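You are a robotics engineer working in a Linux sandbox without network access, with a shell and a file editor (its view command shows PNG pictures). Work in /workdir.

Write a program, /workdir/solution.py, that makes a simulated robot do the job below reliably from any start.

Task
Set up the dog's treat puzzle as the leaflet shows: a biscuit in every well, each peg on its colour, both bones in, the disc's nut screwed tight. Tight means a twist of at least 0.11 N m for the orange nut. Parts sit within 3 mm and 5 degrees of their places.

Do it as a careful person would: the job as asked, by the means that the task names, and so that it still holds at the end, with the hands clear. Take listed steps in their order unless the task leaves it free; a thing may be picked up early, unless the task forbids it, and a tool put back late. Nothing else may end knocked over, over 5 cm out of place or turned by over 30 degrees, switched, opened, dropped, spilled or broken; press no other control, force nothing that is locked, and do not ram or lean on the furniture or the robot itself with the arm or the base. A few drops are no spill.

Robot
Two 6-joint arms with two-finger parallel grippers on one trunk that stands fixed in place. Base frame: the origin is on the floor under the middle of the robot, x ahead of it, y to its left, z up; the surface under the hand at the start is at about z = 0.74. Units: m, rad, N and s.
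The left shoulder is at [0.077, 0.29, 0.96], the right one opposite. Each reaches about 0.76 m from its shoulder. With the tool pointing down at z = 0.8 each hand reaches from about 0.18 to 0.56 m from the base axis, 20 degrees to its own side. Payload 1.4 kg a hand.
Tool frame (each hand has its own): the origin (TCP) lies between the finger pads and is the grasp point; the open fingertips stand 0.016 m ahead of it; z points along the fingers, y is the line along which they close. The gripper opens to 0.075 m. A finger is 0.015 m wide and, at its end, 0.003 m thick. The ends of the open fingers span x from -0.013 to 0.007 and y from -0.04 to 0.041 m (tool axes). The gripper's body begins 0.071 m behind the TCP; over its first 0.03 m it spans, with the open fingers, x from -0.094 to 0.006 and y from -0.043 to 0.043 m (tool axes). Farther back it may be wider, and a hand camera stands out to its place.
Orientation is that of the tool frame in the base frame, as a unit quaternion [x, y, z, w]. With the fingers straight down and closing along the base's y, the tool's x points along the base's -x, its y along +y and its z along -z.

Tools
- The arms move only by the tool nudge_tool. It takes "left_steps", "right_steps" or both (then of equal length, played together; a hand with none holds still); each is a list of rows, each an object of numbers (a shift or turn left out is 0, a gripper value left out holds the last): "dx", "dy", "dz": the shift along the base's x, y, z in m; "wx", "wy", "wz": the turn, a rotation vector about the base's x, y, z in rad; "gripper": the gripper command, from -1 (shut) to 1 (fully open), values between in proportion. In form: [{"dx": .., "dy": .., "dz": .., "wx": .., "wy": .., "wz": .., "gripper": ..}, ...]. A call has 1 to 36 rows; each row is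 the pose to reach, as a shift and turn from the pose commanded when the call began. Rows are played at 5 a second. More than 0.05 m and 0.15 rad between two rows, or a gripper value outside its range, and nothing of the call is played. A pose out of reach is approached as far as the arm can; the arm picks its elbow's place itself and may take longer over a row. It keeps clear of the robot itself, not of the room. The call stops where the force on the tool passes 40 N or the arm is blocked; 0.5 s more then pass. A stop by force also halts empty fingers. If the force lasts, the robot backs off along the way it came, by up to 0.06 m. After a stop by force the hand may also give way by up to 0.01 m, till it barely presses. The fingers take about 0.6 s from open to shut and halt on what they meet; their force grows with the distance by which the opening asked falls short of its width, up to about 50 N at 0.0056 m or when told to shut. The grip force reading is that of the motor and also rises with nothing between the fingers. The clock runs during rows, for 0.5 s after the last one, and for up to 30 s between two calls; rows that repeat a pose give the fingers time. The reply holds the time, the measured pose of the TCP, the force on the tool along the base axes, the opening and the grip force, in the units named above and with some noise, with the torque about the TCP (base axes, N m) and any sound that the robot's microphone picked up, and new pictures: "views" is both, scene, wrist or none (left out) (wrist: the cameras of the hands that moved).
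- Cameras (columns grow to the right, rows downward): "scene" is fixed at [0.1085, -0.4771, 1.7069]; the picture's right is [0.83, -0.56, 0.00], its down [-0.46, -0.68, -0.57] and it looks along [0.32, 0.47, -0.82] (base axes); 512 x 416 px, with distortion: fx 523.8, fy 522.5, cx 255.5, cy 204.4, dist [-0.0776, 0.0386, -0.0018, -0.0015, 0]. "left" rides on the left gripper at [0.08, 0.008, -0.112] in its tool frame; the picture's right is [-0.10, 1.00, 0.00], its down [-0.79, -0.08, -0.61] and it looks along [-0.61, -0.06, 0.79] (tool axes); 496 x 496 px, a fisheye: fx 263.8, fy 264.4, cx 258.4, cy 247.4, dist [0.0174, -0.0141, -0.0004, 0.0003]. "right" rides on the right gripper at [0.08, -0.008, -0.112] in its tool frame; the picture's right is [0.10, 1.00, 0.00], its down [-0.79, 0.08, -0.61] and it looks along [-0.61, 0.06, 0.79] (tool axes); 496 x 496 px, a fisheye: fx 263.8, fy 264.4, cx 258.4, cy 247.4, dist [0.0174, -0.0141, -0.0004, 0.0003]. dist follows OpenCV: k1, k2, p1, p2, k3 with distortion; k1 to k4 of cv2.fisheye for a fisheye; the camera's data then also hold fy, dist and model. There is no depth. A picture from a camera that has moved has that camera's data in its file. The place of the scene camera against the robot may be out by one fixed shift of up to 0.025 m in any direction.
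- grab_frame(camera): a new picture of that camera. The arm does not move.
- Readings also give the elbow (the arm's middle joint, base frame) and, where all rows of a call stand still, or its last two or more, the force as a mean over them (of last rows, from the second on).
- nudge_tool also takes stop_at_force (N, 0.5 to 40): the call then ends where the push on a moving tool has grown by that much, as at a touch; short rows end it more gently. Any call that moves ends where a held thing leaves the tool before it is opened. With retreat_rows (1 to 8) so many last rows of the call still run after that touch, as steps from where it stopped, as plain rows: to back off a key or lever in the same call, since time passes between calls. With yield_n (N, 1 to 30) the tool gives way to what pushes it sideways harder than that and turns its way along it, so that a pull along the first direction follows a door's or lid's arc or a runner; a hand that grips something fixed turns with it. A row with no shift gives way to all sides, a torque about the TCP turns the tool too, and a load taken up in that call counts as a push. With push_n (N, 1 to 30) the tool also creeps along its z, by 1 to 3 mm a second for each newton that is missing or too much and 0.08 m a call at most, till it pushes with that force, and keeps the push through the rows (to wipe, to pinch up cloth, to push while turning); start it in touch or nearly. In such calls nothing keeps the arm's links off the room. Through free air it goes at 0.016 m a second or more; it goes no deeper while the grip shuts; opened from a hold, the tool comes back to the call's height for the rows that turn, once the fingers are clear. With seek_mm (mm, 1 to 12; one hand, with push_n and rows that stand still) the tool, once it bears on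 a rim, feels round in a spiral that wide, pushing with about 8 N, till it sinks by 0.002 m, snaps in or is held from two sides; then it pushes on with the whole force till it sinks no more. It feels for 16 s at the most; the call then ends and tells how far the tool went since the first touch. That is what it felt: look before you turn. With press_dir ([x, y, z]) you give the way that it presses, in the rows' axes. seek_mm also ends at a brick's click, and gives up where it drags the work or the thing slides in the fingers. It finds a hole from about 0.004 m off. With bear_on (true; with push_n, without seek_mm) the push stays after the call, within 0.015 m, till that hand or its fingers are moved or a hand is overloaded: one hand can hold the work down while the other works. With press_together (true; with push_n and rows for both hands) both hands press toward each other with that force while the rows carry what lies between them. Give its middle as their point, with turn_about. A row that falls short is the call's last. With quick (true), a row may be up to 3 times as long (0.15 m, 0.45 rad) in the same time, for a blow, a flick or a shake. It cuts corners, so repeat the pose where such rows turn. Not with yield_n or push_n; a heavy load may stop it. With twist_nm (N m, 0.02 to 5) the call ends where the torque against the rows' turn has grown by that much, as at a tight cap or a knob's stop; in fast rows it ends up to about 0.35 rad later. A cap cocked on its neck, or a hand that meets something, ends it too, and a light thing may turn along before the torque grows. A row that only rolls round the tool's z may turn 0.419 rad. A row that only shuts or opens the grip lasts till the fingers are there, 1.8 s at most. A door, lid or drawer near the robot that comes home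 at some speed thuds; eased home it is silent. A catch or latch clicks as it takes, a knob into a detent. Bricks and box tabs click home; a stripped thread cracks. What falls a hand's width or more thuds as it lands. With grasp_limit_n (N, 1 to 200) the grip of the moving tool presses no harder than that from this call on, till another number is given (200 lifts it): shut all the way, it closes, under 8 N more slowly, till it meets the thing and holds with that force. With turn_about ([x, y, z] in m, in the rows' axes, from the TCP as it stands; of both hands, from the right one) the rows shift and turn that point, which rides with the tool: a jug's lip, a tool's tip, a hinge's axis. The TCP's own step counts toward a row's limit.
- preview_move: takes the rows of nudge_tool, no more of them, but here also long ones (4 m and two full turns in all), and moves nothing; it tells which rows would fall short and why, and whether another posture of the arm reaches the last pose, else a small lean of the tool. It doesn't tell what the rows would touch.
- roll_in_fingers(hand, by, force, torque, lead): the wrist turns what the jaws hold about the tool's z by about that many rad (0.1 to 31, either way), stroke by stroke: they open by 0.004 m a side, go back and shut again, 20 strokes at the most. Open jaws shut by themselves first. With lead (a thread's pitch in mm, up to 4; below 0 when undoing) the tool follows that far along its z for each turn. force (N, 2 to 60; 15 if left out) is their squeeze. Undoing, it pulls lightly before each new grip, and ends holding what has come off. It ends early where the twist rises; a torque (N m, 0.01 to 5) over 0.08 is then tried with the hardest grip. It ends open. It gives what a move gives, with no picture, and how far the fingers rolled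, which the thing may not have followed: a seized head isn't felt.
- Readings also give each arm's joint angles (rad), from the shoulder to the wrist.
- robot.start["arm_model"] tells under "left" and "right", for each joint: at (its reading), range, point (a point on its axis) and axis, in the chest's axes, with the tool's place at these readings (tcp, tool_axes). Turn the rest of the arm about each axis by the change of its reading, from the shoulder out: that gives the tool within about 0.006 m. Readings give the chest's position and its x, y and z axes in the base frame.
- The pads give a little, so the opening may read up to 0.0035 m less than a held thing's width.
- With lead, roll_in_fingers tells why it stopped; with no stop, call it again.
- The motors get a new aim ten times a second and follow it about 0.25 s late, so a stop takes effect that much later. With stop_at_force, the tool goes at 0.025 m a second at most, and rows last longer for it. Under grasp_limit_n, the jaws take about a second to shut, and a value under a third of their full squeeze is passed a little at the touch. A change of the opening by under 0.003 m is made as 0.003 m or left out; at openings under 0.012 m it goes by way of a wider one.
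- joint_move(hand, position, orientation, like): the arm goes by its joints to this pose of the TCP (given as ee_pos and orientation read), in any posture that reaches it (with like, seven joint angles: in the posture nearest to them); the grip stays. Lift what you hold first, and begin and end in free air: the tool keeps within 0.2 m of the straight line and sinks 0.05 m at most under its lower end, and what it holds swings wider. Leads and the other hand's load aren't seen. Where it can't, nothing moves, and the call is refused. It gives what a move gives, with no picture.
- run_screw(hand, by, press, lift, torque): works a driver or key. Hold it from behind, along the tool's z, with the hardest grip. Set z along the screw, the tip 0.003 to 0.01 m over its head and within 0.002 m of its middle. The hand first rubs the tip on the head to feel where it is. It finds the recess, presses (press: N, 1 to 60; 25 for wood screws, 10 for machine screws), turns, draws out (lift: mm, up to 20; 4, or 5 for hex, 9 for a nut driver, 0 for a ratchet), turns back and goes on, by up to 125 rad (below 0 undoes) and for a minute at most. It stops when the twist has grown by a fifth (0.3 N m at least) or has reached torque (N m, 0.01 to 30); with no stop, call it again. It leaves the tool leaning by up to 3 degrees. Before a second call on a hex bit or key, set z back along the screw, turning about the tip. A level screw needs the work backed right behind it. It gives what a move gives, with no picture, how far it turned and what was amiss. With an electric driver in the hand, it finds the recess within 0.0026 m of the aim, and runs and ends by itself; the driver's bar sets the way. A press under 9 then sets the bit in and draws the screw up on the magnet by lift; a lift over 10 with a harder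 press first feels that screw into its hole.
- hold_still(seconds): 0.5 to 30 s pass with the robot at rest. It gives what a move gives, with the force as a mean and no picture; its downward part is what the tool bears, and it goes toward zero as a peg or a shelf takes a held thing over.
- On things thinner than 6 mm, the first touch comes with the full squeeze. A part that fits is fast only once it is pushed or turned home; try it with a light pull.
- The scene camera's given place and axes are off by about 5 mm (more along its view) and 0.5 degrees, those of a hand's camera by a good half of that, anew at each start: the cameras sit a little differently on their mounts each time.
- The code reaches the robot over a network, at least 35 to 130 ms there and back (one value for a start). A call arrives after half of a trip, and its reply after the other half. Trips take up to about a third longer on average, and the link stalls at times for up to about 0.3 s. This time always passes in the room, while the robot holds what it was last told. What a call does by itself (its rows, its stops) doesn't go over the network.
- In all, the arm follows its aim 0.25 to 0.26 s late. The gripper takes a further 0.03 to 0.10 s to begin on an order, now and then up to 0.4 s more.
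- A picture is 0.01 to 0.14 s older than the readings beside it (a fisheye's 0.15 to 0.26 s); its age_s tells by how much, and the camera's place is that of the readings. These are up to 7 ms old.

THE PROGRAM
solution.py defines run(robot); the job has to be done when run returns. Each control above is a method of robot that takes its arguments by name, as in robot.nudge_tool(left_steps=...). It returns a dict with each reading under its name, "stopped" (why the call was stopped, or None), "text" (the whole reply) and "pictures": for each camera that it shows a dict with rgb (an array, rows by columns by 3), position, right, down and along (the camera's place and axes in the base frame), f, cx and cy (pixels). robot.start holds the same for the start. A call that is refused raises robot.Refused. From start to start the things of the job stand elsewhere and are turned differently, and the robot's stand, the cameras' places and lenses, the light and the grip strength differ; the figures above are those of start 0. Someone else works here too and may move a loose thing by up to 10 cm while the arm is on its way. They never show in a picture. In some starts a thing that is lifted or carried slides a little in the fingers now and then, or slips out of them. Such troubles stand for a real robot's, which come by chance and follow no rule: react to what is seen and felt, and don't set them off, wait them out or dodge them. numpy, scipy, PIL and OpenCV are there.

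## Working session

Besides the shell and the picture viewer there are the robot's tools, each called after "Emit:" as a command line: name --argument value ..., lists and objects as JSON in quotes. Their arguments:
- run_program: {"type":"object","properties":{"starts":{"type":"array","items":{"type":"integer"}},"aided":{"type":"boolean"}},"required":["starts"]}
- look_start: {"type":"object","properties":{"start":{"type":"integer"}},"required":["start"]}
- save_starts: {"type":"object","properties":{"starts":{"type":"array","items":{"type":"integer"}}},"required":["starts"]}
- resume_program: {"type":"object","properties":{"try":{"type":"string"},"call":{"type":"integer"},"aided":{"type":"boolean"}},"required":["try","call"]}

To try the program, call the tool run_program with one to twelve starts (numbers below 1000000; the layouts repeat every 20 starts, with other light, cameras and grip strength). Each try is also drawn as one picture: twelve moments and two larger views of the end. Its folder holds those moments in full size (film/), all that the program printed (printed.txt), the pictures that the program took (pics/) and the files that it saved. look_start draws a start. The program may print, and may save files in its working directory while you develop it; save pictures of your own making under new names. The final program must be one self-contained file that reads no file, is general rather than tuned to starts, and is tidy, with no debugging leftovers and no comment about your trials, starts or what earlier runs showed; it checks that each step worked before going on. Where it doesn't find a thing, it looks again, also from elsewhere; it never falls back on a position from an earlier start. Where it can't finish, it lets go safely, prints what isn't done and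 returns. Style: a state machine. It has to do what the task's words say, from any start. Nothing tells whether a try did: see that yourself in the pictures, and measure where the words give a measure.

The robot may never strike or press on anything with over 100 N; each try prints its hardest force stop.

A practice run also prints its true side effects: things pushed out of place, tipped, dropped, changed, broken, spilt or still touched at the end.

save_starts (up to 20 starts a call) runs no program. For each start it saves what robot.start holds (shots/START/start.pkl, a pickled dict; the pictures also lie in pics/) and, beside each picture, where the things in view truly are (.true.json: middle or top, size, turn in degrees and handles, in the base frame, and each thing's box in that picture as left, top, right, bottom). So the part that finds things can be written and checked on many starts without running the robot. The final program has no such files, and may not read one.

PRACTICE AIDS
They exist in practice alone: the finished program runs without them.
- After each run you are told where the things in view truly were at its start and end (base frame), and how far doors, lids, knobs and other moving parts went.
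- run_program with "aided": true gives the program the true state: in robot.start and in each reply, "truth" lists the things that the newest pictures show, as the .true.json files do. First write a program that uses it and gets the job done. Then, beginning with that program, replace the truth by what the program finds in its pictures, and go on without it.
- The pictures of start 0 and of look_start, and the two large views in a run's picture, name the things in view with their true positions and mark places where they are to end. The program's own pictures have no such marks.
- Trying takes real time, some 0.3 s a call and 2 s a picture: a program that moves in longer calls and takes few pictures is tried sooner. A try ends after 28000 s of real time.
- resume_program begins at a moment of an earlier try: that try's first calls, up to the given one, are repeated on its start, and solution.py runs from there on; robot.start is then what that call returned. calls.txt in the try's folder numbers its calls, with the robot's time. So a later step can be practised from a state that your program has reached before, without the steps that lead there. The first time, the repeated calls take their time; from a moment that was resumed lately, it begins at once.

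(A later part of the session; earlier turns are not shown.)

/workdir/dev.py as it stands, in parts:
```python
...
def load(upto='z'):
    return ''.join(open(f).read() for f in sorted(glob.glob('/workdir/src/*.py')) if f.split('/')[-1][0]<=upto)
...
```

```bash
cd /workdir && cat src/f_moves.py
```

```text
# ---------------------------------------------------------------- what a hand can do

TIP_REACH = 14.7 * MM
HOVER = 14 * MM
CARRY_SPEED = 0.12
SWING = 50 * DEG
RUNNING_GRIP = 10
WINDING_GRIP = 28

# How each kind of part is held: its width there, the opening to come with, the fingertips' height on it, the force.
Hold = collections.namedtuple("Hold", "width opening height force")
HOLDS = {BISCUIT: Hold(20 * MM, 40 * MM, 8 * MM, 5), LYING_BISCUIT: Hold(20 * MM, 40 * MM, 4 * MM, 5),
         NUT: Hold(34 * MM, 56 * MM, 10 * MM, 15), DISC: Hold(32 * MM, 56 * MM, 10 * MM, 30),
         DISC_RIM: Hold(9.4 * MM, 26 * MM, 1 * MM, 10), BONE: Hold(14.5 * MM, 42 * MM, 11 * MM, 20),
         **{peg: Hold(33.5 * MM, 56 * MM, 27 * MM, 20) for peg in PEGS.values()}}

# The hand's way of taking a thing, and the turn about the upright that it gives it.
Plan = collections.namedtuple("Plan", "cost heading tilt opening turn")

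# Views of the base for a hand's calibration: the tool's offset (y toward the hand's side), its turn and tilt.
CALIBRATION_VIEWS = [((-0.04, 0.04, 0.10), 0, 10), ((-0.04, 0.14, 0.10), -45, 0), ((-0.03, -0.04, 0.10), 45, 10),
                     ((-0.06, -0.03, 0.17), 10, 0), ((-0.13, 0.08, 0.08), 0, 20), ((0.0, 0.10, 0.09), -20, 0),
                     ((-0.02, 0.0, 0.08), 0, 20)]

# Views of a place: the tool's height over the base's top, its turn and tilt.
CLOSE_VIEWS = [(0.085, 0, 0), (0.13, 0, 0), (0.11, 25, 0), (0.11, -25, 0)]
SLANTING_VIEWS = [(0.08, 0, 28), (0.08, 30, 28), (0.08, -30, 28), (0.10, 0, 10)]
SEARCHING_VIEWS = [(0.12, 0, 10), (0.10, 50, 15), (0.10, -50, 15)]

# A narrowing spiral, wide enough to overcome the joints' friction.
STIRRING = [np.array([radius * np.cos(angle), radius * np.sin(angle), 0, 0, 0, 1.5 * DEG * np.sin(1.5 * angle)])
            for radius, angle in zip(np.linspace(8 * MM, 3 * MM, 20), np.arange(20) * 45 * DEG)]


class Setback(Exception):
    """A step did not work out."""


def grip_pose(shape, frame, heading, tilt):
    """The tool's pose for holding a thing that has this pose. It leans as the thing does."""
    axes = tool_axes(heading - yaw_of(frame), tilt)
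    tip = (HOLDS[shape].height + 7 * MM * np.sin(tilt)) * UP
    return frame @ pose(tip - TIP_REACH * axes[:, 2], axes)


class Worker:
    """One hand's skills."""

    def __init__(self, robot, side, scene):
        self.hand, self.scene = Hand(robot, side, scene.calibration), scene
        self.outward = 1 if side == "left" else -1

    @property
    def held(self):
        return next((thing for thing in self.scene.things if thing.carrier is self.hand), None)

    # ---- getting about

    def drawn_in(self, target):
        """The pose, brought toward the shoulder till it is in easy reach."""
        inward = unit((self.hand.shoulder - target[:3, 3]) * [1, 1, 0])
        for distance in np.arange(0, 0.2, 0.01):
            nearer = pose(target[:3, 3] + distance * inward, target[:3, :3])
            if self.hand.reaches(nearer):
                return nearer
        raise Setback("a pose is out of reach")

    def stance(self, point, turn=0.0, tilt=0.0):
        """A pose at the point, as little tilted as the reach allows."""
        point = np.array(point)
        for tilt in np.arange(tilt, 37 * DEG, 2 * DEG):
            target = pose(point, tool_axes(self.hand.heading_to(point) + turn, tilt))
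            if self.hand.reaches(target):
                return target
        return self.drawn_in(target)

    def room(self, tool):
        """How far the hand and its load would be from everything else."""
        room = self.scene.room(hand_shape(round(self.hand.width, 2)), tool)
        return min(room, self.scene.room(self.held.shape, tool @ self.held.local)) if self.held else room

    def clear_height(self, tool, height):
        while self.room(raised(tool, height - tool[2, 3])) < 11 * MM and height < 0.95:
            height += 5 * MM
        return height

    def travel(self, target, grip=None):
        """Goes to a pose, no higher over what lies between than is needed. A load rises late and sinks early."""
        start = self.hand.tool
        step = step_to(start, target)
        ways = [moved(start, share * step) for share in np.linspace(0, 1, int(length(step[:2]) / 0.02) + 3)]
        lowest = min(start[2, 3], target[2, 3])
        needed = [lowest, *[self.clear_height(way, lowest) for way in ways[1:-1]], lowest]
        lead = 2 if self.held else len(ways)
        heights = [min(max(needed[:k + lead + 1]), max(needed[max(k - lead, 0):])) for k in range(len(ways))]
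        corners = [k for k in range(len(ways)) if k in (0, len(ways) - 1) or np.ptp(heights[k - 1:k + 2]) > 0]
        path = [self.drawn_in(raised(ways[k], heights[k] - ways[k][2, 3])) for k in corners
                if 0 < k < len(ways) - 1 or heights[k] > ways[k][2, 3] + 2 * MM]
        self.hand.go(*path, target, speed=CARRY_SPEED if self.held else 0.16, grip=grip)

    def park(self):
        self.travel(self.stance((0.30, self.outward * 0.44, 0.96)))

    # ---- looking

    def look(self, fallen=None):
        picture = self.scene.look(self.hand)
        self.scene.take_stock(picture, fallen)
        return picture

    def views_of(self, point, views=CLOSE_VIEWS):
        """Pictures of a place, each from somewhere else, for as long as they are asked for."""
        top = np.r_[point[:2], self.scene.frame[2, 3]]
        for rise, turn, tilt in views:
            self.travel(self.stance(top + rise * UP, turn * DEG, tilt * DEG))
            yield self.scene.look(self.hand)

    def calibrate(self):
        hand, scene = self.hand, self.scene
        for x, y in ((0.42, 0.085), (0.36, 0.0), (0.36, 0.2)):
            hand.go(self.stance((x, y, 0.95)), grip=OPEN_WIDTH)
            if scene.find_board(hand, hand.picture()):
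                break
        else:
            raise Setback("the base was not found")
        for (dx, dy, dz), turn, tilt in CALIBRATION_VIEWS:
            point = scene.frame[:3, 3] + [dx, self.outward * dy - 0.02, dz]
            hand.go(self.stance(point, self.outward * turn * DEG, tilt * DEG))
            picture = scene.look(hand)
            if turn == 0:
                self.see_fingers(picture)

    def see_fingers(self, picture):
        picture = copy.copy(picture)
        picture.camera, picture.fingers = self.hand.mount, ()
        fit = Fit(picture, FINGERTIPS, np.eye(4), spread_of(3, 3, 0.5, 0.5), (8, 5, 3, 2))
        if fit.share > 0.6:
            self.scene.calibration.see_fingers(self.hand, fit)

    def survey(self, bearing, radius, fallen=None):
        """Looks at the table in this direction from the shoulder."""
        bearing = self.outward * bearing * DEG
        x, y = self.hand.shoulder[:2] + radius * np.array([np.cos(bearing), np.sin(bearing)])
        self.travel(self.stance((x, y, 0.90), tilt=22 * DEG), grip=OPEN_WIDTH)
        return self.look(fallen)

    # ---- planning

    def grip_cost(self, thing, frame, heading, tilt, rise):
        """How awkward it is to hold the thing at this pose and to rise from there."""
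        tool = grip_pose(thing.shape, frame, heading, tilt)
        bend = min(self.hand.bend_at(tool), self.hand.bend_at(raised(tool, rise)) + 0.05)
        if bend < 0.65:
            return np.inf
        return 60 * max(0.85 - bend, 0) + 0.05 * abs(wrapped(heading - self.hand.heading_to(frame[:3, 3]))) / DEG

    def taking(self, thing, heading, tilt):
        """The cost of taking a thing this way, and the opening for it, which is narrow where there is little room."""
        cost, hold = self.grip_cost(thing, thing.pose, heading, tilt, self.rise(thing)), HOLDS[thing.shape]
        tool = raised(grip_pose(thing.shape, thing.pose, heading, tilt), self.scene.sunk(thing))
        for opening, extra in ((hold.opening, 0), (hold.width + 8 * MM, 30)) if cost < np.inf else ():
            room = self.scene.room(hand_shape(opening), tool, but=thing)
            if room > 1 * MM:
                return cost + extra + 3 * max(8 - room / MM, 0), heading, opening
        return np.inf, heading, hold.opening

    def headings(self, shape, frame):
        """A bone is held across its shaft, a lying biscuit by its ends or sides, the other parts any way round."""
        bearing = self.hand.heading_to(frame[:3, 3])
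        turns = {BONE: [0], LYING_BISCUIT: [0, 90]}.get(shape)
        if turns:
            return [bearing + wrapped(yaw_of(frame) + turn * DEG - bearing, np.pi) for turn in turns]
        return bearing + np.array([0, 20, -20, 40, -40, 60, -60, 80, -80]) * DEG

    def plan(self, thing, goal, rise, swing=0.0):
        """The easiest way for this hand to bring a thing to the goal, or None."""
        heading = self.headings(BONE, goal)[0] if thing.shape is BONE else self.hand.heading_to(goal[:3, 3])
        ways, plans = self.headings(thing.shape, thing.pose), []
        for tilt in np.arange(10, 37, 2) * DEG:
            if plans and min(plans).cost < tilt / DEG:
                break
            giving = max(self.grip_cost(thing, goal, heading + turn, tilt, rise) for turn in {swing, -swing})
            if giving < np.inf:
                taking, way, opening = min(self.taking(thing, way, tilt) for way in ways)
                if taking < np.inf:
                    plans.append(Plan(tilt / DEG + taking + giving, way, tilt, opening, heading + swing - way))
        return min(plans, default=None)

    # ---- taking and giving

    def close_in(self, thing, grip, force):
        """Lowers the open fingers round a thing and shuts them. grip() gives the tool's pose for it."""
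        hand, scene, hold = self.hand, self.scene, HOLDS[thing.shape]
        hand.settle(raised(grip(), self.rise(thing)), min((hand.width - hold.width) / 8, 2 * MM), 6 * MM)
        hand.go(grip(), speed=0.06)
        for _ in range(3):
            if not scene.refit(scene.look(hand), thing):
                raise Setback(f"the {thing.shape.name} is not between the fingers")
            trace("take", thing, step_to(hand.tool, grip()), round(thing.fit.share, 2))
            if hand.settle(grip(), 1.5 * MM, 2 * MM) < 6 * MM:
                break
        self.shut_on(thing, force)

    def shut_on(self, thing, force):
        self.hand.grip(0, force)
        trace("width", thing, [self.hand.width])
        if not self.grips(thing):
            raise Setback(f"the fingers did not close on the {thing.shape.name}")

    def grips(self, thing):
        return -4.5 * MM < self.hand.width - HOLDS[thing.shape].width < 2 * MM

    @staticmethod
    def rise(thing):
        """How far the fingers have to rise from their hold to be well over a thing."""
        return thing.shape.height - HOLDS[thing.shape].height + HOVER

    def take(self, thing, goal, plan):
        """Picks a thing up, and turns the goal's mark to the way that it will arrive."""
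        hand, shape, planned, tilt = self.hand, thing.shape, thing.pose, plan.tilt
        period = {BONE: np.pi, LYING_BISCUIT: np.pi}.get(shape)

        def grip():
            nonlocal tilt
            heading = plan.heading + (wrapped(yaw_of(thing.pose) - yaw_of(planned), period) if period else 0)
            while tilt < plan.tilt + 5 * DEG and hand.bend_at(grip_pose(shape, thing.pose, heading, tilt)) < 0.65:
                tilt += 2 * DEG
            return grip_pose(shape, thing.pose, heading, tilt)

        self.travel(raised(grip(), self.rise(thing)), grip=plan.opening)
        self.look()
        near = [other for other in self.scene.loose(shape)
                if other.shape is shape and length(step_to(planned, other.pose)[:2]) < 18 * MM]
        if not near:
            raise Setback(f"the {shape.name} is not where it was")
        thing = near[0]
        self.close_in(thing, grip, HOLDS[shape].force)
        thing.put(thing.pose, hand)
        thing.put(moved(thing.pose, np.r_[-carried(thing.local, shape.middle)[1] * hand.tool[:3, 1], 0, 0, 0]), hand)
        yaw = yaw_of(thing.pose) + plan.turn
        if shape is BONE:
            yaw -= wrapped(yaw - yaw_of(goal.pose), period)
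        goal.put(level(goal.pose[:3, 3], yaw), goal.carrier)
        hand.go(raised(hand.tool, self.rise(thing)), speed=0.06)
        self.check_load()

    def check_load(self):
        """Measures how the load sits in the fingers, and the hand against the base."""
        thing, picture = self.held, self.scene.look(self.hand)
        if not self.grips(thing):
            raise Setback(f"the {thing.shape.name} has slipped")
        self.scene.refit_load(picture, thing)
        trace("load", thing, thing.local[:3, 3], lean_of(thing.pose) / DEG)

    def holding_at(self, goal, height):
        """The tool's pose that has the load this high over its goal."""
        tool = raised(goal.pose, height) @ inverse(self.held.local)
        if not self.hand.bend_at(tool):
            raise Setback(f"the {self.held.shape.name} sits awry in the fingers")
        return tool

    def height_over(self, goal):
        return step_to(goal.pose, self.held.pose)[2]

    def bring(self, goal, rim, within):
        """Brings the load to just over a rim. A miss is corrected on a new descent, where the friction is the same."""
        hand = self.hand
        for _ in range(3):
            self.travel(self.holding_at(goal, rim + HOVER))
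            self.check_load()
            if length(step_to(goal.pose, self.held.pose)[:2]) < 20 * MM:
                break
        hand.go(self.holding_at(goal, rim + HOVER), speed=0.05)
        for attempt in range(4):
            hand.go(self.holding_at(goal, rim + 4 * MM), speed=0.03)
            self.check_load()
            miss = step_to(hand.tool, self.holding_at(goal, rim + 4 * MM))
            trace("bring", self.held, miss, (1000 * hand.lag[:3]).round(1))
            if attempt == 3 or (length(miss[:2]) < within and length(miss[3:]) < 1.5 * DEG):
                hand.correct(0.7 * miss * [0, 0, 1, 0, 0, 0])
                return
            hand.correct(miss * (0.5 if attempt else 0.9))
            hand.go(self.holding_at(goal, rim + HOVER), speed=0.05)

    def sink(self, goal):
        """Lowers the load into its seat with a light push, working it loose where it catches. Returns whether it is in."""
        hand, thing = self.hand, self.held
        for attempt in range(4):
            if attempt:
                self.work_loose(goal, stir=attempt > 1)
            height = np.inf
            while height == np.inf or 1.5 * MM < self.height_over(goal) < height - 6 * MM:
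                height = self.height_over(goal)
                hand.go(self.holding_at(goal, max(height - 16 * MM, -5 * MM)), speed=0.025)
            self.scene.calibration.loosen_board()
            self.check_load()
            trace("sink", thing, step_to(thing.pose, goal.pose), hand.force.tolist())
            if self.height_over(goal) < 1.5 * MM and lean_of(thing.pose) < 3 * DEG:
                return True
        return False

    def work_loose(self, goal, stir):
        """A push on a rim bends the arm aside. This draws the load back to the middle, and may stir it there."""
        aim, lead = self.holding_at(goal, self.height_over(goal) - 6 * MM), np.zeros(6)
        for _ in range(4):
            miss = step_to(self.held.pose, goal.pose)[:2]
            trace("slide", self.held, step_to(self.held.pose, goal.pose), (1000 * lead[:2]).round(1), self.hand.force.tolist())
            if length(miss) < 1 * MM:
                break
            lead[:2] = np.clip(lead[:2] + miss, -12 * MM, 12 * MM)
            self.hand.go(moved(aim, lead), speed=0.03)
        if stir:
            self.hand.go(*[moved(aim, lead + step) for step in STIRRING], moved(aim, lead), speed=0.035)

    def release(self, goal, opening=None):
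        """Takes the push off, lets go and rises."""
        hand, thing = self.hand, self.held
        if opening is None:
            hand.go(raised(hand.tool, 1 * MM), speed=0.03)
        hand.grip(opening or HOLDS[thing.shape].opening)
        thing.put(goal.pose, goal.carrier)
        hand.go(self.drawn_in(raised(hand.tool, self.rise(thing) + HOVER)), speed=0.06)

    def lift_off(self):
        """Raises the load till it is clear of the stud or the ground."""
        foot = self.held.pose[:3, 3]
        over_stud = length((foot - self.scene.frame[:3, 3])[:2]) < self.held.shape.radius
        height = max(self.scene.ground(foot)[0] + STUD_HEIGHT * MM * over_stud + HOVER - foot[2], 0)
        self.hand.go(self.drawn_in(raised(self.hand.tool, height)), speed=0.04)

    def facing(self, spot):
        """The spot's mark, turned so that the hand comes to it straight from the shoulder."""
        turn = self.hand.heading_to(spot.middle) - heading_of(self.hand.tool)
        spot.put(level(spot.pose[:3, 3], yaw_of(self.held.pose) + turn), None)
        return spot

    def set_down(self, spot):
        self.travel(self.holding_at(spot, HOVER))
        self.check_load()
        self.hand.go(self.holding_at(spot, -7 * MM), speed=0.025)
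        self.release(spot)
        self.look()

    def drop_in(self, goal, rim):
        """Lets a biscuit go with the fingertips just inside the well, whose rim is this high over its floor."""
        hand, thing = self.hand, self.held
        self.bring(goal, rim + 2 * MM, 2 * MM)
        tips = carried(hand.tool, [0, 0, TIP_REACH])[2] - thing.pose[2, 3]
        hand.go(self.holding_at(goal, rim - tips), speed=0.03)
        hand.settle(self.holding_at(goal, rim - tips), 2.5 * MM, 3 * MM, tries=3)
        trace("lower", thing, step_to(thing.pose, raised(goal.pose, rim - tips)), round(tips, 4))
        self.release(goal, HOLDS[thing.shape].width + 5 * MM)
        self.scene.forget(thing)

    # ---- turning on the stud

    def astride(self, thing, turn, tilt):
        """The pose for holding a thing on the stud, turned so far from the arm's own heading."""
        foot = carried(self.scene.frame, thing.local[2, 3] * UP)
        return grip_pose(thing.shape, pose(foot), self.hand.heading_to(foot) + turn, tilt)

    def swinging_tilt(self, thing, swing):
        for tilt in np.arange(10, 37, 2) * DEG:
            if min(self.hand.bend_at(raised(self.astride(thing, turn, tilt), rise))
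                   for turn in (swing, -swing) for rise in (0, self.rise(thing))) > 0.7:
                return tilt
        raise Setback("the stud is out of reach")

    def swing(self, start, angle, speed=0.16, **options):
        """Turns the tool from this pose about the stud. Returns why the robot stopped, if it did."""
        stud = self.scene.frame
        turns = np.linspace(0, angle, int(abs(angle) / (15 * DEG)) + 2)[1:]
        rows = self.hand.rows_through([stud @ level((0, 0, 0), turn) @ inverse(stud) @ start for turn in turns], speed)
        return self.hand.play(rows + rows[-1:] * 2, **options)

    def grip_on_stud(self, thing, swing, force):
        """Comes from anywhere and takes hold at one end of a swing."""
        tilt = self.swinging_tilt(thing, abs(swing))
        self.travel(raised(self.astride(thing, swing, tilt), self.rise(thing)), grip=HOLDS[thing.shape].opening)
        self.scene.look(self.hand)
        self.close_in(thing, lambda: self.astride(thing, swing, tilt), force)
        return tilt

    def swung(self, thing):
        """How far the hand is turned from the arm's own heading."""
        return wrapped(heading_of(self.hand.tool) - self.hand.heading_to(thing.middle))

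    def regrip(self, nut, tilt, look):
        """Opens, swings back and takes the nut for the next stroke."""
        hand = self.hand
        hand.grip(HOLDS[NUT].width + 12 * MM)
        turn = self.swung(nut)
        self.swing(self.astride(nut, turn, tilt), SWING - turn)
        if look:
            seen = self.scene.refit(self.scene.look(hand), nut)
            trace("seen", nut, nut.local[:3, 3], seen)
        hand.settle(self.astride(nut, SWING, tilt), 2.5 * MM, 3 * MM, tries=3)
        self.shut_on(nut, RUNNING_GRIP)

    def wind(self, nut, tilt, twist):
        """Turns the nut on in small steps. Returns whether the twist rose to this value and stayed there."""
        hand = self.hand
        hand.grip(0, WINDING_GRIP)
        for turn in np.arange(SWING, 0, -1.5 * DEG):
            self.swing(self.astride(nut, turn, tilt), -1.5 * DEG)
            trace("wind", nut, [], turn / DEG, self.swung(nut) / DEG, hand.twist, hand.width)
            if hand.twist > twist:
                hand.read(hand.robot.hold_still(seconds=0.5))
                trace("held", nut, [], hand.twist, twist)
                if hand.twist > twist:
                    return True
        return False

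    def turn_by_rim(self, disc, angle):
        """With the nut over its hub, the disc is turned by the strip of rim outside its window."""
        hand, rim = self.hand, Thing(DISC_RIM, disc.pose @ RIM_FRAME)

        def pinch(turn):
            frame = self.scene.frame @ level((0, 0, 0), yaw_of(disc.local) + turn) @ RIM_FRAME
            return grip_pose(DISC_RIM, frame, yaw_of(frame), 22 * DEG)

        self.travel(raised(pinch(0), 45 * MM), grip=HOLDS[DISC_RIM].opening)
        for rise in (self.rise(rim), 0):
            self.scene.look(hand)
            hand.settle(raised(pinch(0), rise), 1.5 * MM, 1 * MM)
        self.shut_on(rim, HOLDS[DISC_RIM].force)
        step = step_to(pinch(0), pinch(angle))
        hand.settle(moved(hand.tool, step), 0.7 * MM, 3 * MM, tries=8)
        disc.local = level((0, 0, 0), yaw_of(disc.local) + angle)
        self.let_go(opening=HOLDS[DISC_RIM].opening)

    def let_go(self, height=0.04, opening=None):
        """Takes the strain off, opens and rises."""
        hand = self.hand
        hand.play([hand.reading] * 2)
        hand.grip(opening or np.clip(hand.width + 20 * MM, 40 * MM, OPEN_WIDTH))
        hand.go(self.drawn_in(raised(hand.tool, height)), speed=0.06)
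```

```bash
cd /workdir && cat src/g_job.py hook.py
```

```text
# ---------------------------------------------------------------- the job

DISC_YAW = -90 * DEG
NUT_SEAT = 26
NUT_START = 33
PITCH = 1.25 * MM
SEATING_TWIST = 0.15
FINAL_TWIST = 0.22
STROKES_ALLOWED = 45
SETBACKS_ALLOWED = 10

PEG_SEATS = [(PEGS[colour], *socket, -SEAT_DEPTH) for colour, socket in SOCKETS.items()]
BONE_SEATS = [(BONE, *recess, -SEAT_DEPTH) for recess in RECESSES]

# Places on the table that both hands reach.
RELAY_SPOTS = [(x, y) for x in (0.365, 0.335) for y in (0.0, 0.05, -0.05, 0.1, 0.15)]

# Looks at the table: the bearing from the shoulder, outward in degrees, and the distance.
FIRST_LOOKS = {"left": [(-10, 0.46), (15, 0.46), (40, 0.46)], "right": [(-35, 0.46), (-10, 0.46), (15, 0.46)]}
SEARCHES = [(-35, 0.46), (-10, 0.46), (15, 0.46), (40, 0.46), (30, 0.32), (0, 0.32), (-30, 0.32), (-55, 0.34),
            (-25, 0.55), (0, 0.55), (25, 0.55)]

State = enum.Enum("State", "CALIBRATE BISCUITS DISC ALIGN NUT TIGHTEN PEGS BONES TRIM INSPECT CLEAR DONE")

TASKS = {State.CALIBRATE: "finding the base", State.BISCUITS: "a biscuit in every well",
         State.DISC: "the disc on its stud", State.ALIGN: "the disc's window toward the bones",
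         State.NUT: "the nut on the stud", State.TIGHTEN: "the nut screwed tight",
         State.PEGS: "each peg on its colour", State.BONES: "both bones in", State.TRIM: "the disc set straight",
         State.INSPECT: "the last check", State.CLEAR: "the hands clear"}


class Job:
    """The state machine. Each state's method does one piece of work, checks it and names the next state."""

    def __init__(self, robot):
        self.scene = Scene()
        self.troubles = (Setback, Stopped, robot.Refused)
        self.workers = [Worker(robot, side, self.scene) for side in ("left", "right")]
        self.worker = self.workers[0]
        self.empty_wells = list(WELLS)
        self.sought, self.retrying = None, False

    def run(self):
        state, setbacks = State.CALIBRATE, collections.Counter()
        while state is not State.DONE:
            try:
                trace("state", None, [], state.name)
                state = getattr(self, state.name.lower())()
                self.retrying = False
            except self.troubles as trouble:
                print(f"Setback at {TASKS[state]}: {trouble}")
                self.recover()
                self.retrying = True
                setbacks[state] += 1
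                if setbacks[state] > SETBACKS_ALLOWED:
                    left = [task for other, task in TASKS.items() if state.value <= other.value < State.CLEAR.value]
                    print("Not done:", "; ".join(left) or TASKS[state])
                    state = State.CLEAR if left else State.DONE

    def recover(self):
        """Sets down what the hand still holds. Otherwise opens it and looks from several sides at what is under it."""
        worker, scene = self.worker, self.scene
        try:
            if worker.held and worker.grips(worker.held):
                worker.lift_off()
                worker.set_down(worker.facing(self.free_spot(worker.held)))
                return
        except self.troubles as trouble:
            print(f"Setback while setting down: {trouble}")
        try:
            doubted = [thing for thing in scene.loose() if length(thing.middle - worker.hand.tool[:3, 3]) < 25 * MM]
            scene.forget(worker.held, *doubted)
            worker.let_go()
            if self.sought:
                for picture in worker.views_of(worker.hand.tool[:3, 3], SEARCHING_VIEWS):
                    scene.take_stock(picture, self.sought)
        except self.troubles as trouble:
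            print(f"Setback while letting go: {trouble}")

    # ---- shared steps

    def use(self, worker):
        """Only one arm is over the table at a time."""
        if worker is not self.worker:
            self.worker.park()
            self.worker = worker
        return worker

    def nearest(self, point):
        return self.use(min(self.workers, key=lambda worker: length(worker.hand.shoulder - point)))

    def find(self, shape, wanted=1):
        """The loose parts of this kind. While too few are known, the hands look about."""
        for worker in sorted(self.workers, key=lambda worker: worker is not self.worker):
            for bearing, distance in SEARCHES:
                if len(self.scene.loose(shape)) < wanted:
                    self.use(worker).survey(bearing, distance, shape)
        if wanted and not self.scene.loose(shape):
            raise Setback(f"no {shape.name} was found")
        return self.scene.loose(shape)

    def free_spot(self, thing):
        """A place on the table between the arms with room round it."""
        spots = [level((x, y, self.scene.table)) for x, y in RELAY_SPOTS]
        return Thing(thing.shape, max(spots, key=lambda spot: min(self.scene.room(thing.shape, spot, thing), 35 * MM)))

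    def easiest(self, goal, rise, swing=0.0):
        """The best plan for bringing a loose part to the goal, with its worker and part. Those on the base go first."""
        def remoteness(thing):
            return length(thing.middle - goal.middle) - self.scene.on_board(thing.middle)

        for thing in sorted(self.find(goal.shape), key=remoteness):
            options = [(worker.plan(thing, goal.pose, rise, swing), worker, thing) for worker in self.workers]
            options = [option for option in options if option[0]]
            if options:
                return min(options, key=lambda option: option[0].cost)
        return None

    def fetch(self, goal, rise, swing=0.0):
        """Gets a part into a hand that reaches its goal, by way of the table if no one hand can do it."""
        self.sought = goal.shape
        option = self.easiest(goal, rise, swing)
        if not option:
            spot = self.free_spot(goal)
            self.pick(self.easiest(spot, HOVER), spot).set_down(spot)
            option = self.easiest(goal, rise, swing)
        return self.pick(option, goal)

    def pick(self, option, goal):
        if not option:
            self.scene.forget(*self.scene.loose(goal.shape))
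            raise Setback(f"no hand can take the {goal.shape.name}")
        plan, worker, thing = option
        trace("plan", thing, thing.pose[:3, 3], worker.hand.side, np.round(np.array(plan[1:]) / [DEG, DEG, MM, DEG]).tolist())
        self.use(worker).take(thing, goal, plan)
        return worker

    def views_of(self, point, views=CLOSE_VIEWS):
        """Pictures of a place on the base, by the hand at work unless that is too far off."""
        if length((point - self.worker.hand.shoulder)[:2]) > 0.64:
            self.nearest(point)
        return self.worker.views_of(point, views)

    def filled(self, well):
        """Whether most looks from different sides show a biscuit in a well."""
        pictures = self.views_of(self.scene.place(BISCUIT, *well, 0).middle, CLOSE_VIEWS[1:])
        return sum(self.scene.holds_biscuit(picture, well) for picture in pictures) > 1

    def confirm(self, goal):
        """Whether a part is seen in this place. If it is not, what was thought to be there counts as loose."""
        scene, self.sought = self.scene, goal.shape
        thing = scene.at(goal) or Thing(goal.shape, goal.pose)
        if not any(scene.sits(picture, thing, goal) for picture in self.views_of(goal.middle, SLANTING_VIEWS)):
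            thing.put(thing.pose, None)
            return False
        if thing not in scene.things:
            scene.things.append(thing)
        return True

    def vacant(self, seats):
        goals = [self.scene.place(*seat) for seat in seats]
        return [goal for goal in goals if self.scene.at(goal) not in self.scene.placed()]

    def insert(self, goal, rim):
        """Brings a part to its seat, which lies this deep under a rim, and checks it from above."""
        if self.retrying and self.confirm(goal):
            return
        worker = self.fetch(goal, rim + HOVER)
        for _ in range(3):
            worker.bring(goal, rim, 1.2 * MM)
            if worker.sink(goal):
                break
            worker.lift_off()
        else:
            raise Setback(f"the {goal.shape.name} does not go in")
        worker.release(goal)
        if not self.confirm(goal):
            raise Setback(f"the {goal.shape.name} is not in its place")

    def disc_error(self):
        """How far the disc has yet to turn."""
        disc = self.scene.placed(DISC)[0]
        if not any(self.scene.refit(picture, disc) for picture in self.views_of(disc.middle, CLOSE_VIEWS[1:])):
            raise Setback("the disc is not seen")
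        trace("align", disc, [], wrapped(DISC_YAW - yaw_of(disc.local)) / DEG, round(disc.fit.share, 2))
        return wrapped(DISC_YAW - yaw_of(disc.local))

    # ---- the states

    def calibrate(self):
        for worker in self.workers:
            self.use(worker).calibrate()
            for bearing, distance in FIRST_LOOKS[worker.hand.side]:
                worker.survey(bearing, distance)
        return State.BISCUITS

    def biscuits(self):
        """The farthest well comes first, so that no biscuit is carried over a full one."""
        scene = self.scene
        if self.retrying and len(scene.loose(BISCUIT)) < len(self.empty_wells):
            self.empty_wells = [well for well in self.empty_wells if not self.filled(well)]
            self.find(BISCUIT, len(self.empty_wells))
        if not self.empty_wells:
            return State.DISC
        supply = np.median([biscuit.middle for biscuit in self.find(BISCUIT)], 0)
        well = max(self.empty_wells, key=lambda well: length(scene.place(BISCUIT, *well, 0).middle - supply))
        goal = scene.place(BISCUIT, *well, -WELL_DEPTH)
        worker = self.fetch(goal, WELL_DEPTH * MM + HOVER)
        worker.drop_in(goal, (WELL_DEPTH - rim_depth(well)) * MM)
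        if not any(scene.holds_biscuit(picture, well) for picture in self.views_of(goal.middle)):
            raise Setback("the biscuit is not in its well")
        self.empty_wells.remove(well)
        return State.BISCUITS

    def disc(self):
        self.insert(self.scene.place(DISC, 0, 0, 0), STUD_HEIGHT * MM)
        return State.ALIGN

    def align(self):
        disc = self.scene.placed(DISC)[0]
        worker = self.nearest(disc.middle)
        for _ in range(5):
            angle = np.clip(self.disc_error(), -2 * SWING, 2 * SWING)
            if abs(angle) < 1.5 * DEG:
                return State.NUT
            worker.grip_on_stud(disc, -angle / 2, HOLDS[DISC].force)
            before = heading_of(worker.hand.tool)
            worker.swing(worker.hand.tool, angle)
            disc.local = level((0, 0, 0), yaw_of(disc.local) + heading_of(worker.hand.tool) - before)
            worker.let_go()
        raise Setback("the disc does not turn into place")

    def nut(self):
        """Gives the nut its first turn. A light pull tells whether it has caught the thread."""
        goal = self.scene.place(NUT, 0, 0, NUT_START)
        if self.retrying and self.confirm(goal):
            return State.TIGHTEN
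        worker = self.fetch(goal, HOVER, SWING)
        hand, nut = worker.hand, worker.held
        for _ in range(3):
            worker.bring(goal, (STUD_HEIGHT - NUT_START) * MM, 1 * MM)
            worker.sink(goal)
            start = worker.holding_at(goal, -8 * MM)
            hand.go(start, speed=0.02)
            trace("nut on", nut, step_to(goal.pose, nut.pose), hand.force.tolist())
            worker.swing(start, -2 * SWING)
            down = hand.tool
            hand.go(raised(down, 12 * MM), speed=0.03)
            trace("pull", nut, step_to(down, hand.tool), hand.force.tolist())
            if step_to(down, hand.tool)[2] < 3.5 * MM:
                nut.put(goal.pose, self.scene)
                hand.go(down, speed=0.03)
                worker.let_go()
                return State.TIGHTEN
        raise Setback("the nut does not catch the thread")

    def tighten(self):
        nut = self.scene.placed(NUT)[0]
        worker = self.nearest(nut.middle)
        tilt = worker.grip_on_stud(nut, SWING, RUNNING_GRIP)
        idle_twists = []
        for stroke in range(STROKES_ALLOWED):
            stopped = worker.swing(worker.astride(nut, SWING, tilt), -2 * SWING, twist_nm=SEATING_TWIST)
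            trace("stroke", nut, [nut.local[2, 3]], stroke, worker.hand.twist, worker.hand.width, worker.hand.force.tolist(), (stopped or "")[:70])
            if not stopped:
                idle_twists.append(worker.hand.twist)
                nut.local[2, 3] = max(nut.local[2, 3] - PITCH * SWING / np.pi, NUT_SEAT * MM)
            worker.regrip(nut, tilt, look=stopped or stroke % 4 == 3)
            if stopped:
                friction = max(np.median(idle_twists), 0) if idle_twists else 0.05
                if worker.wind(nut, tilt, friction + FINAL_TWIST):
                    worker.let_go()
                    if nut.local[2, 3] > (NUT_SEAT + 2.5) * MM:
                        raise Setback("the nut binds above its seat")
                    return State.PEGS
                worker.regrip(nut, tilt, look=True)
        raise Setback("the nut does not get tight")

    def pegs(self):
        for goal in self.vacant(PEG_SEATS):
            self.insert(goal, SEAT_DEPTH * MM)
            return State.PEGS
        return State.BONES

    def bones(self):
        for goal in self.vacant(BONE_SEATS):
            self.insert(goal, SEAT_DEPTH * MM)
            return State.BONES
        return State.TRIM

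    def trim(self):
        """The disc spins freely under its nut, so the work on the base may have turned it."""
        for _ in range(6):
            angle = self.disc_error()
            if abs(angle) < 2.5 * DEG:
                return State.INSPECT
            self.worker.turn_by_rim(self.scene.placed(DISC)[0], np.clip(angle, -15 * DEG, 15 * DEG))
        raise Setback("the disc does not turn into place")

    def inspect(self):
        """Looks once more at the pegs and bones. One that is out of place is put in again."""
        if self.vacant(PEG_SEATS + BONE_SEATS):
            return State.PEGS
        for seat in BONE_SEATS + PEG_SEATS:
            if not self.confirm(self.scene.place(*seat)):
                raise Setback(f"the {seat[0].name} has left its place")
        return State.CLEAR

    def clear(self):
        self.worker.park()
        return State.DONE


def run(robot):
    Job(robot).run()


# ---- development only: keeps the replies for replay
_run = run
def run(robot):
    import pickle, traceback
    log = []
    def strip(r):
        r = dict(r)
        if r.get('pictures'): r['pictures'] = {k: {a: b for a, b in v.items() if a != 'rgb'} for k, v in r['pictures'].items()}
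        return r
    class Tap:
        start = robot.start
        Refused = robot.Refused
        def __getattr__(self, name):
            def call(**kw):
                try: r = getattr(robot, name)(**kw)
                except robot.Refused as e:
                    log.append((name, kw, {'refused': str(e)})); raise
                log.append((name, kw, strip(r))); globals()['CALLS'] = len(log); globals()['LAST'] = r
                if r.get('truth'): globals()['TRUTH'] = r['truth']
                return r
            return call
    log.append(('start', {}, strip(robot.start)))
    try: _run(Tap())
    finally: pickle.dump(log, open('log.pkl', 'wb')); pickle.dump(SNAPS, open('snaps.pkl', 'wb'))

def trace(what, thing=None, numbers=(), *more):
    print(globals().get('CALLS'), what, thing.shape.name if thing else '', np.round(np.array(numbers, float) * 1000, 1).tolist(), *[round(m, 2) if isinstance(m, float) else m for m in more])

_print = print
_lines = []
def print(*a):
    line = ' '.join(map(str, a)); open('trace.txt', 'a').write(line + '\n')
    if not line[:1].isdigit() and not line.startswith('['): _print(line)

SNAPS = []
def _snap(scene, picture, hand):
    return dict(call=globals().get('CALLS', 0) - 1, side=hand.side, camera=picture.camera, gains=hand.gains, mount=hand.mount, width=hand.width, tool=hand.tool, angles=hand.angles,
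                board=scene.frame, spread=scene.calibration.board_spread(hand), refits=[],
                things=[(t.shape.name, t.pose, None if t.carrier is None else 'board' if t.carrier is scene else 'hand') for t in scene.things])
_look, _refit = Scene.look, Scene.refit
def _look2(self, hand):
    before = hand.camera
    picture = _look(self, hand)
    SNAPS.append(_snap(self, picture, hand)); f = getattr(picture, 'board_fit', None)
    SNAPS[-1].update(before=before, board_fit=f and (f.share, f.count))
    return picture
def _refit2(self, picture, thing, *a, **k):
    import sys
    guess, index = thing.pose, self.things.index(thing) if thing in self.things else -1
    seen = _refit(self, picture, thing, *a, **k)
    if SNAPS: SNAPS[-1]['refits'].append(dict(by=sys._getframe(1).f_code.co_name, name=thing.shape.name, index=index, guess=guess, pose=thing.pose, seen=bool(seen), carrier=None if thing.carrier is None else 'board' if thing.carrier is self else 'hand'))
    return seen
Scene.look, Scene.refit = _look2, _refit2
```

```bash
cd /workdir && ls start0/pics runs/028_start22 runs/028_start22/film | head -60 && cat shots/0/pics/*scene.true.json | head -c 3000
```

```text
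runs/028_start22:
calls.txt
film
film.png
log.pkl
pics
printed.txt
snaps.pkl
solution.py
trace.txt

runs/028_start22/film:
00_0s.png
01_40s.png
02_78s.png
03_126s.png
04_183s.png
05_316s.png
06_487s.png
07_667s.png
08_876s.png
09_1027s.png
10_1202s.png
11_1370s.png

start0/pics:
000_left.json
000_left.png
000_right.json
000_right.png
000_scene.json
000_scene.png
{"time_s": 0.0, "things": [{"name": "treat puzzle base", "centre": [0.53, 0.085, 0.779], "size": [0.3, 0.22, 0.078], "yaw": -90.0, "tilt": 0, "foot_top_z": [0.74, 0.818], "box": [188, 131, 344, 270]}, {"name": "dog biscuit", "centre": [0.437, -0.2, 0.757], "size": [0.02, 0.02, 0.018], "yaw": -168.0, "tilt": 0, "foot_top_z": [0.748, 0.766], "box": [305, 309, 316, 322]}, {"name": "dog biscuit", "centre": [0.449, -0.255, 0.757], "size": [0.02, 0.02, 0.018], "yaw": -128.0, "tilt": 0, "foot_top_z": [0.748, 0.766], "box": [327, 327, 338, 340]}, {"name": "dog biscuit", "centre": [0.46, -0.31, 0.757], "size": [0.02, 0.02, 0.018], "yaw": -88.0, "tilt": 0, "foot_top_z": [0.748, 0.766], "box": [350, 346, 362, 360]}, {"name": "dog biscuit", "centre": [0.49, -0.192, 0.757], "size": [0.02, 0.02, 0.018], "yaw": -48.0, "tilt": 0, "foot_top_z": [0.748, 0.766], "box": [323, 291, 333, 304]}, {"name": "dog biscuit", "centre": [0.501, -0.247, 0.757], "size": [0.02, 0.02, 0.018], "yaw": -8.0, "tilt": 0, "foot_top_z": [0.748, 0.766], "box": [345, 310, 357, 322]}, {"name": "dog biscuit", "centre": [0.513, -0.302, 0.757], "size": [0.02, 0.02, 0.018], "yaw": 32.0, "tilt": 0, "foot_top_z": [0.748, 0.766], "box": [368, 328, 380, 340]}, {"name": "dog biscuit", "centre": [0.542, -0.184, 0.757], "size": [0.02, 0.02, 0.018], "yaw": 72.0, "tilt": 0, "foot_top_z": [0.748, 0.766], "box": [341, 275, 351, 287]}, {"name": "dog biscuit", "centre": [0.554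, -0.239, 0.757], "size": [0.02, 0.02, 0.018], "yaw": 112.0, "tilt": 0, "foot_top_z": [0.748, 0.766], "box": [363, 292, 374, 305]}, {"name": "dog biscuit", "centre": [0.565, -0.293, 0.757], "size": [0.02, 0.02, 0.018], "yaw": 152.0, "tilt": 0, "foot_top_z": [0.748, 0.766], "box": [386, 309, 398, 322]}, {"name": "red peg", "centre": [0.462, 0.368, 0.769], "size": [0.047, 0.047, 0.042], "yaw": -168.0, "tilt": 0, "foot_top_z": [0.748, 0.79]}, {"name": "yellow peg", "centre": [0.449, 0.433, 0.769], "size": [0.047, 0.047, 0.042], "yaw": -168.0, "tilt": 0, "foot_top_z": [0.748, 0.79]}, {"name": "blue peg", "centre": [0.476, 0.303, 0.769], "size": [0.047, 0.047, 0.042], "yaw": -168.0, "tilt": 0, "foot_top_z": [0.748, 0.79]}, {"name": "bone lid", "centre": [0.632, -0.154, 0.76], "size": [0.046, 0.078, 0.024], "yaw": -78.0, "tilt": 0, "foot_top_z": [0.748, 0.772], "box": [349, 232, 388, 269]}, {"name": "bone lid", "centre": [0.647, -0.228, 0.76], "size": [0.046, 0.078, 0.024], "yaw": -78.0, "tilt": 0, "foot_top_z": [0.748, 0.772], "box": [379, 252, 418, 291]}, {"name": "green disc", "centre": [0.609, 0.399, 0.761], "size": [0.14, 0.14, 0.026], "yaw": -138.0, "tilt": 0, "foot_top_z": [0.748, 0.774], "box": [196, 85, 245, 124]}]}
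```

View /workdir/start0/pics/000_scene.png

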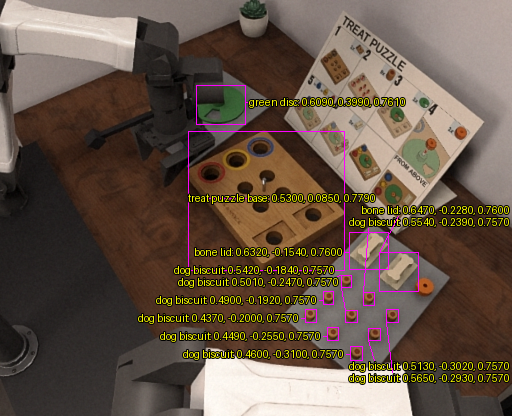

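```bash
cd /workdir && python3 - <<'E'
import cv2, numpy as np, pickle
s = pickle.load(open('shots/0/start.pkl','rb'))
im = s['pictures']['scene']['rgb'][..., ::-1]
src = np.float32([[343,10],[484,122],[420,222],[285,120]])
dst = np.float32([[0,0],[1000,0],[1000,700],[0,700]])
cv2.imwrite('tmp/a.png', cv2.warpPerspective(np.ascontiguousarray(im), cv2.getPerspectiveTransform(src,dst), (1000,720), flags=cv2.INTER_CUBIC))
E
```

```text
(no output)
```

View /workdir/tmp/a.png

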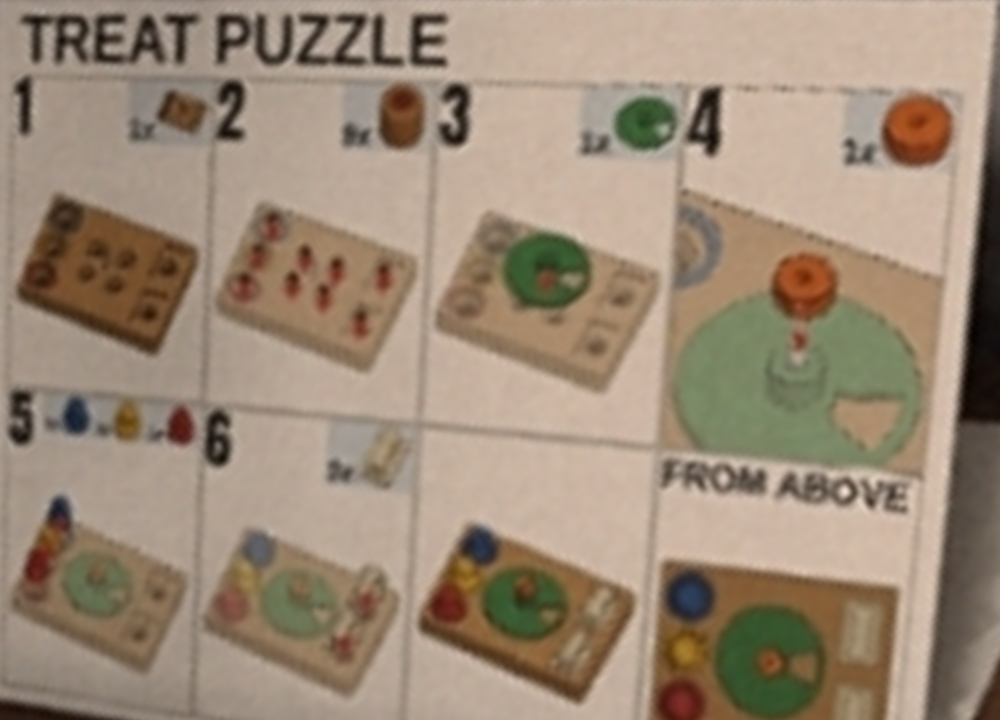

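```bash
cd /workdir && for r in runs/02[0348]_start* runs/021_start*; do echo -n "$r: "; grep ' sits ' $r/trace.txt | sed -E 's/^[0-9]+ sits ([a-z]+)( peg)? \[[^]]*\] \(?([0-9.]+|None).*/\1:\3/' | tr '\n' ' '; echo; done
```

```text
runs/020_start1: disc:0.86 blue:0.65 yellow:0.57 red:0.58 bone:0.99 bone:1.0 
runs/020_start2: disc:0.9 blue:0.63 667 sits yellow peg [0.0, 0.0, 0.0, 0.0, 0.0, -0.0] False yellow:0.64 yellow:0.66 yellow:0.75 red:0.62 709 sits red peg [-1.5, 0.4, 2.1, 0.1, 3.0, -0.3] False red:0.55 bone:1.0 bone:0.97 bone:0.96 bone:0.98 
runs/020_start3: disc:0.87 blue:0.65 805 sits yellow peg [0.0, 0.0, 0.0, 0.0, 0.0, -0.0] False 808 sits yellow peg [0.0, 0.0, 0.0, 0.0, 0.0, -0.0] False 811 sits yellow peg [0.0, 0.0, 0.0, 0.0, 0.0, -0.0] False yellow:0.72 red:0.59 bone:0.97 bone:0.95 bone:0.9 bone:0.98 bone:0.99 bone:0.93 
runs/020_start4: disc:0.8 blue:0.65 yellow:0.65 red:0.59 bone:0.97 bone:0.99 bone:1.0 bone:1.0 
runs/020_start5: disc:0.92 Setback at each peg on its colour: the blue peg sits awry in the fingers blue:0.67 blue:0.83 953 sits yellow peg [0.0, 0.0, 0.0, 0.0, 0.0, -0.0] False 956 sits yellow peg [0.0, 0.0, 0.0, 0.0, 0.0, -0.0] False 959 sits yellow peg [0.0, 0.0, 0.0, 0.0, 0.0, -0.0] False yellow:0.59 red:0.56 bone:0.95 bone:0.96 bone:0.95 bone:0.98 
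runs/020_start6: disc:0.88 blue:0.68 yellow:0.7 red:0.68 bone:0.96 bone:0.95 bone:0.92 bone:0.98 bone:0.99 bone:0.97 
runs/023_start10: disc:0.92 blue:1.0 yellow:1.0 red:1.0 bone:0.99 bone:0.98 bone:0.99 bone:0.96 blue:0.95 yellow:1.0 red:0.96 
runs/023_start11: disc:0.92 blue:0.94 yellow:1.0 red:1.0 bone:0.99 bone:None bone:None bone:None bone:None bone:0.99 bone:0.99 bone:0.98 blue:0.94 yellow:1.0 red:0.94 
runs/023_start12: disc:0.9 blue:0.96 yellow:1.0 red:0.9 bone:0.99 bone:0.95 bone:0.97 bone:0.96 blue:0.95 yellow:1.0 red:0.94 
runs/023_start9: disc:0.9 blue:0.96 yellow:0.82 red:1.0 bone:0.99 bone:0.98 bone:0.99 bone:0.97 blue:1.0 yellow:0.94 red:0.98 
runs/024_start13: disc:0.9 blue:0.98 yellow:0.98 red:1.0 bone:0.99 bone:0.99 bone:1.0 bone:0.97 blue:0.95 yellow:0.98 red:1.0 
runs/024_start14: disc:0.92 blue:1.0 yellow:0.9 red:1.0 bone:0.99 bone:0.99 bone:0.98 bone:0.99 blue:0.98 yellow:0.88 red:1.0 
runs/024_start15: disc:0.92 blue:0.87 yellow:0.91 red:0.98 bone:0.99 bone:0.97 bone:0.99 bone:0.99 blue:0.98 yellow:0.81 red:1.0 
runs/024_start16: Setback at a biscuit in every well: the biscuit sits awry in the fingers disc:0.91 blue:0.82 yellow:1.0 red:0.98 bone:None bone:None bone:None bone:None bone:0.99 bone:0.99 bone:0.99 bone:0.97 blue:0.91 yellow:0.91 red:1.0 
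runs/028_start17: disc:0.92 blue:1.0 yellow:1.0 red:0.96 bone:0.99 bone:0.97 bone:0.99 bone:0.97 blue:0.94 yellow:0.96 red:0.98 
runs/028_start18: disc:0.89 blue:0.91 yellow:1.0 red:1.0 bone:0.99 bone:0.97 bone:1.0 bone:0.96 blue:0.89 yellow:0.98 red:0.98 
runs/028_start19: disc:0.91 blue:0.83 yellow:1.0 red:0.96 bone:0.99 bone:0.98 bone:0.99 bone:0.97 blue:0.83 yellow:1.0 red:0.93 
runs/028_start20: Setback at a biscuit in every well: the biscuit sits awry in the fingers disc:0.91 blue:0.98 yellow:0.9 red:0.98 bone:0.97 bone:0.97 bone:0.97 bone:0.95 blue:0.98 yellow:0.87 red:0.96 
runs/028_start21: disc:0.94 blue:1.0 yellow:0.8 red:None red:None red:None red:None red:1.0 bone:0.99 bone:1.0 bone:0.99 bone:0.98 blue:1.0 yellow:0.87 red:1.0 
runs/028_start22: disc:0.93 blue:0.92 yellow:0.87 red:1.0 bone:0.99 bone:0.98 bone:0.99 bone:0.99 blue:0.84 yellow:0.91 red:1.0 
runs/021_start7: disc:0.95 blue:0.96 yellow:0.87 red:1.0 bone:0.96 bone:None bone:None bone:None bone:None bone:0.97 bone:0.99 bone:0.99 blue:0.89 yellow:0.94 red:0.98 
runs/021_start8: disc:0.91 blue:0.88 yellow:0.98 red:0.98 bone:0.97 bone:None bone:None bone:None bone:None bone:0.96 bone:0.95 bone:0.98 blue:0.91 yellow:1.0 red:1.0 
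```

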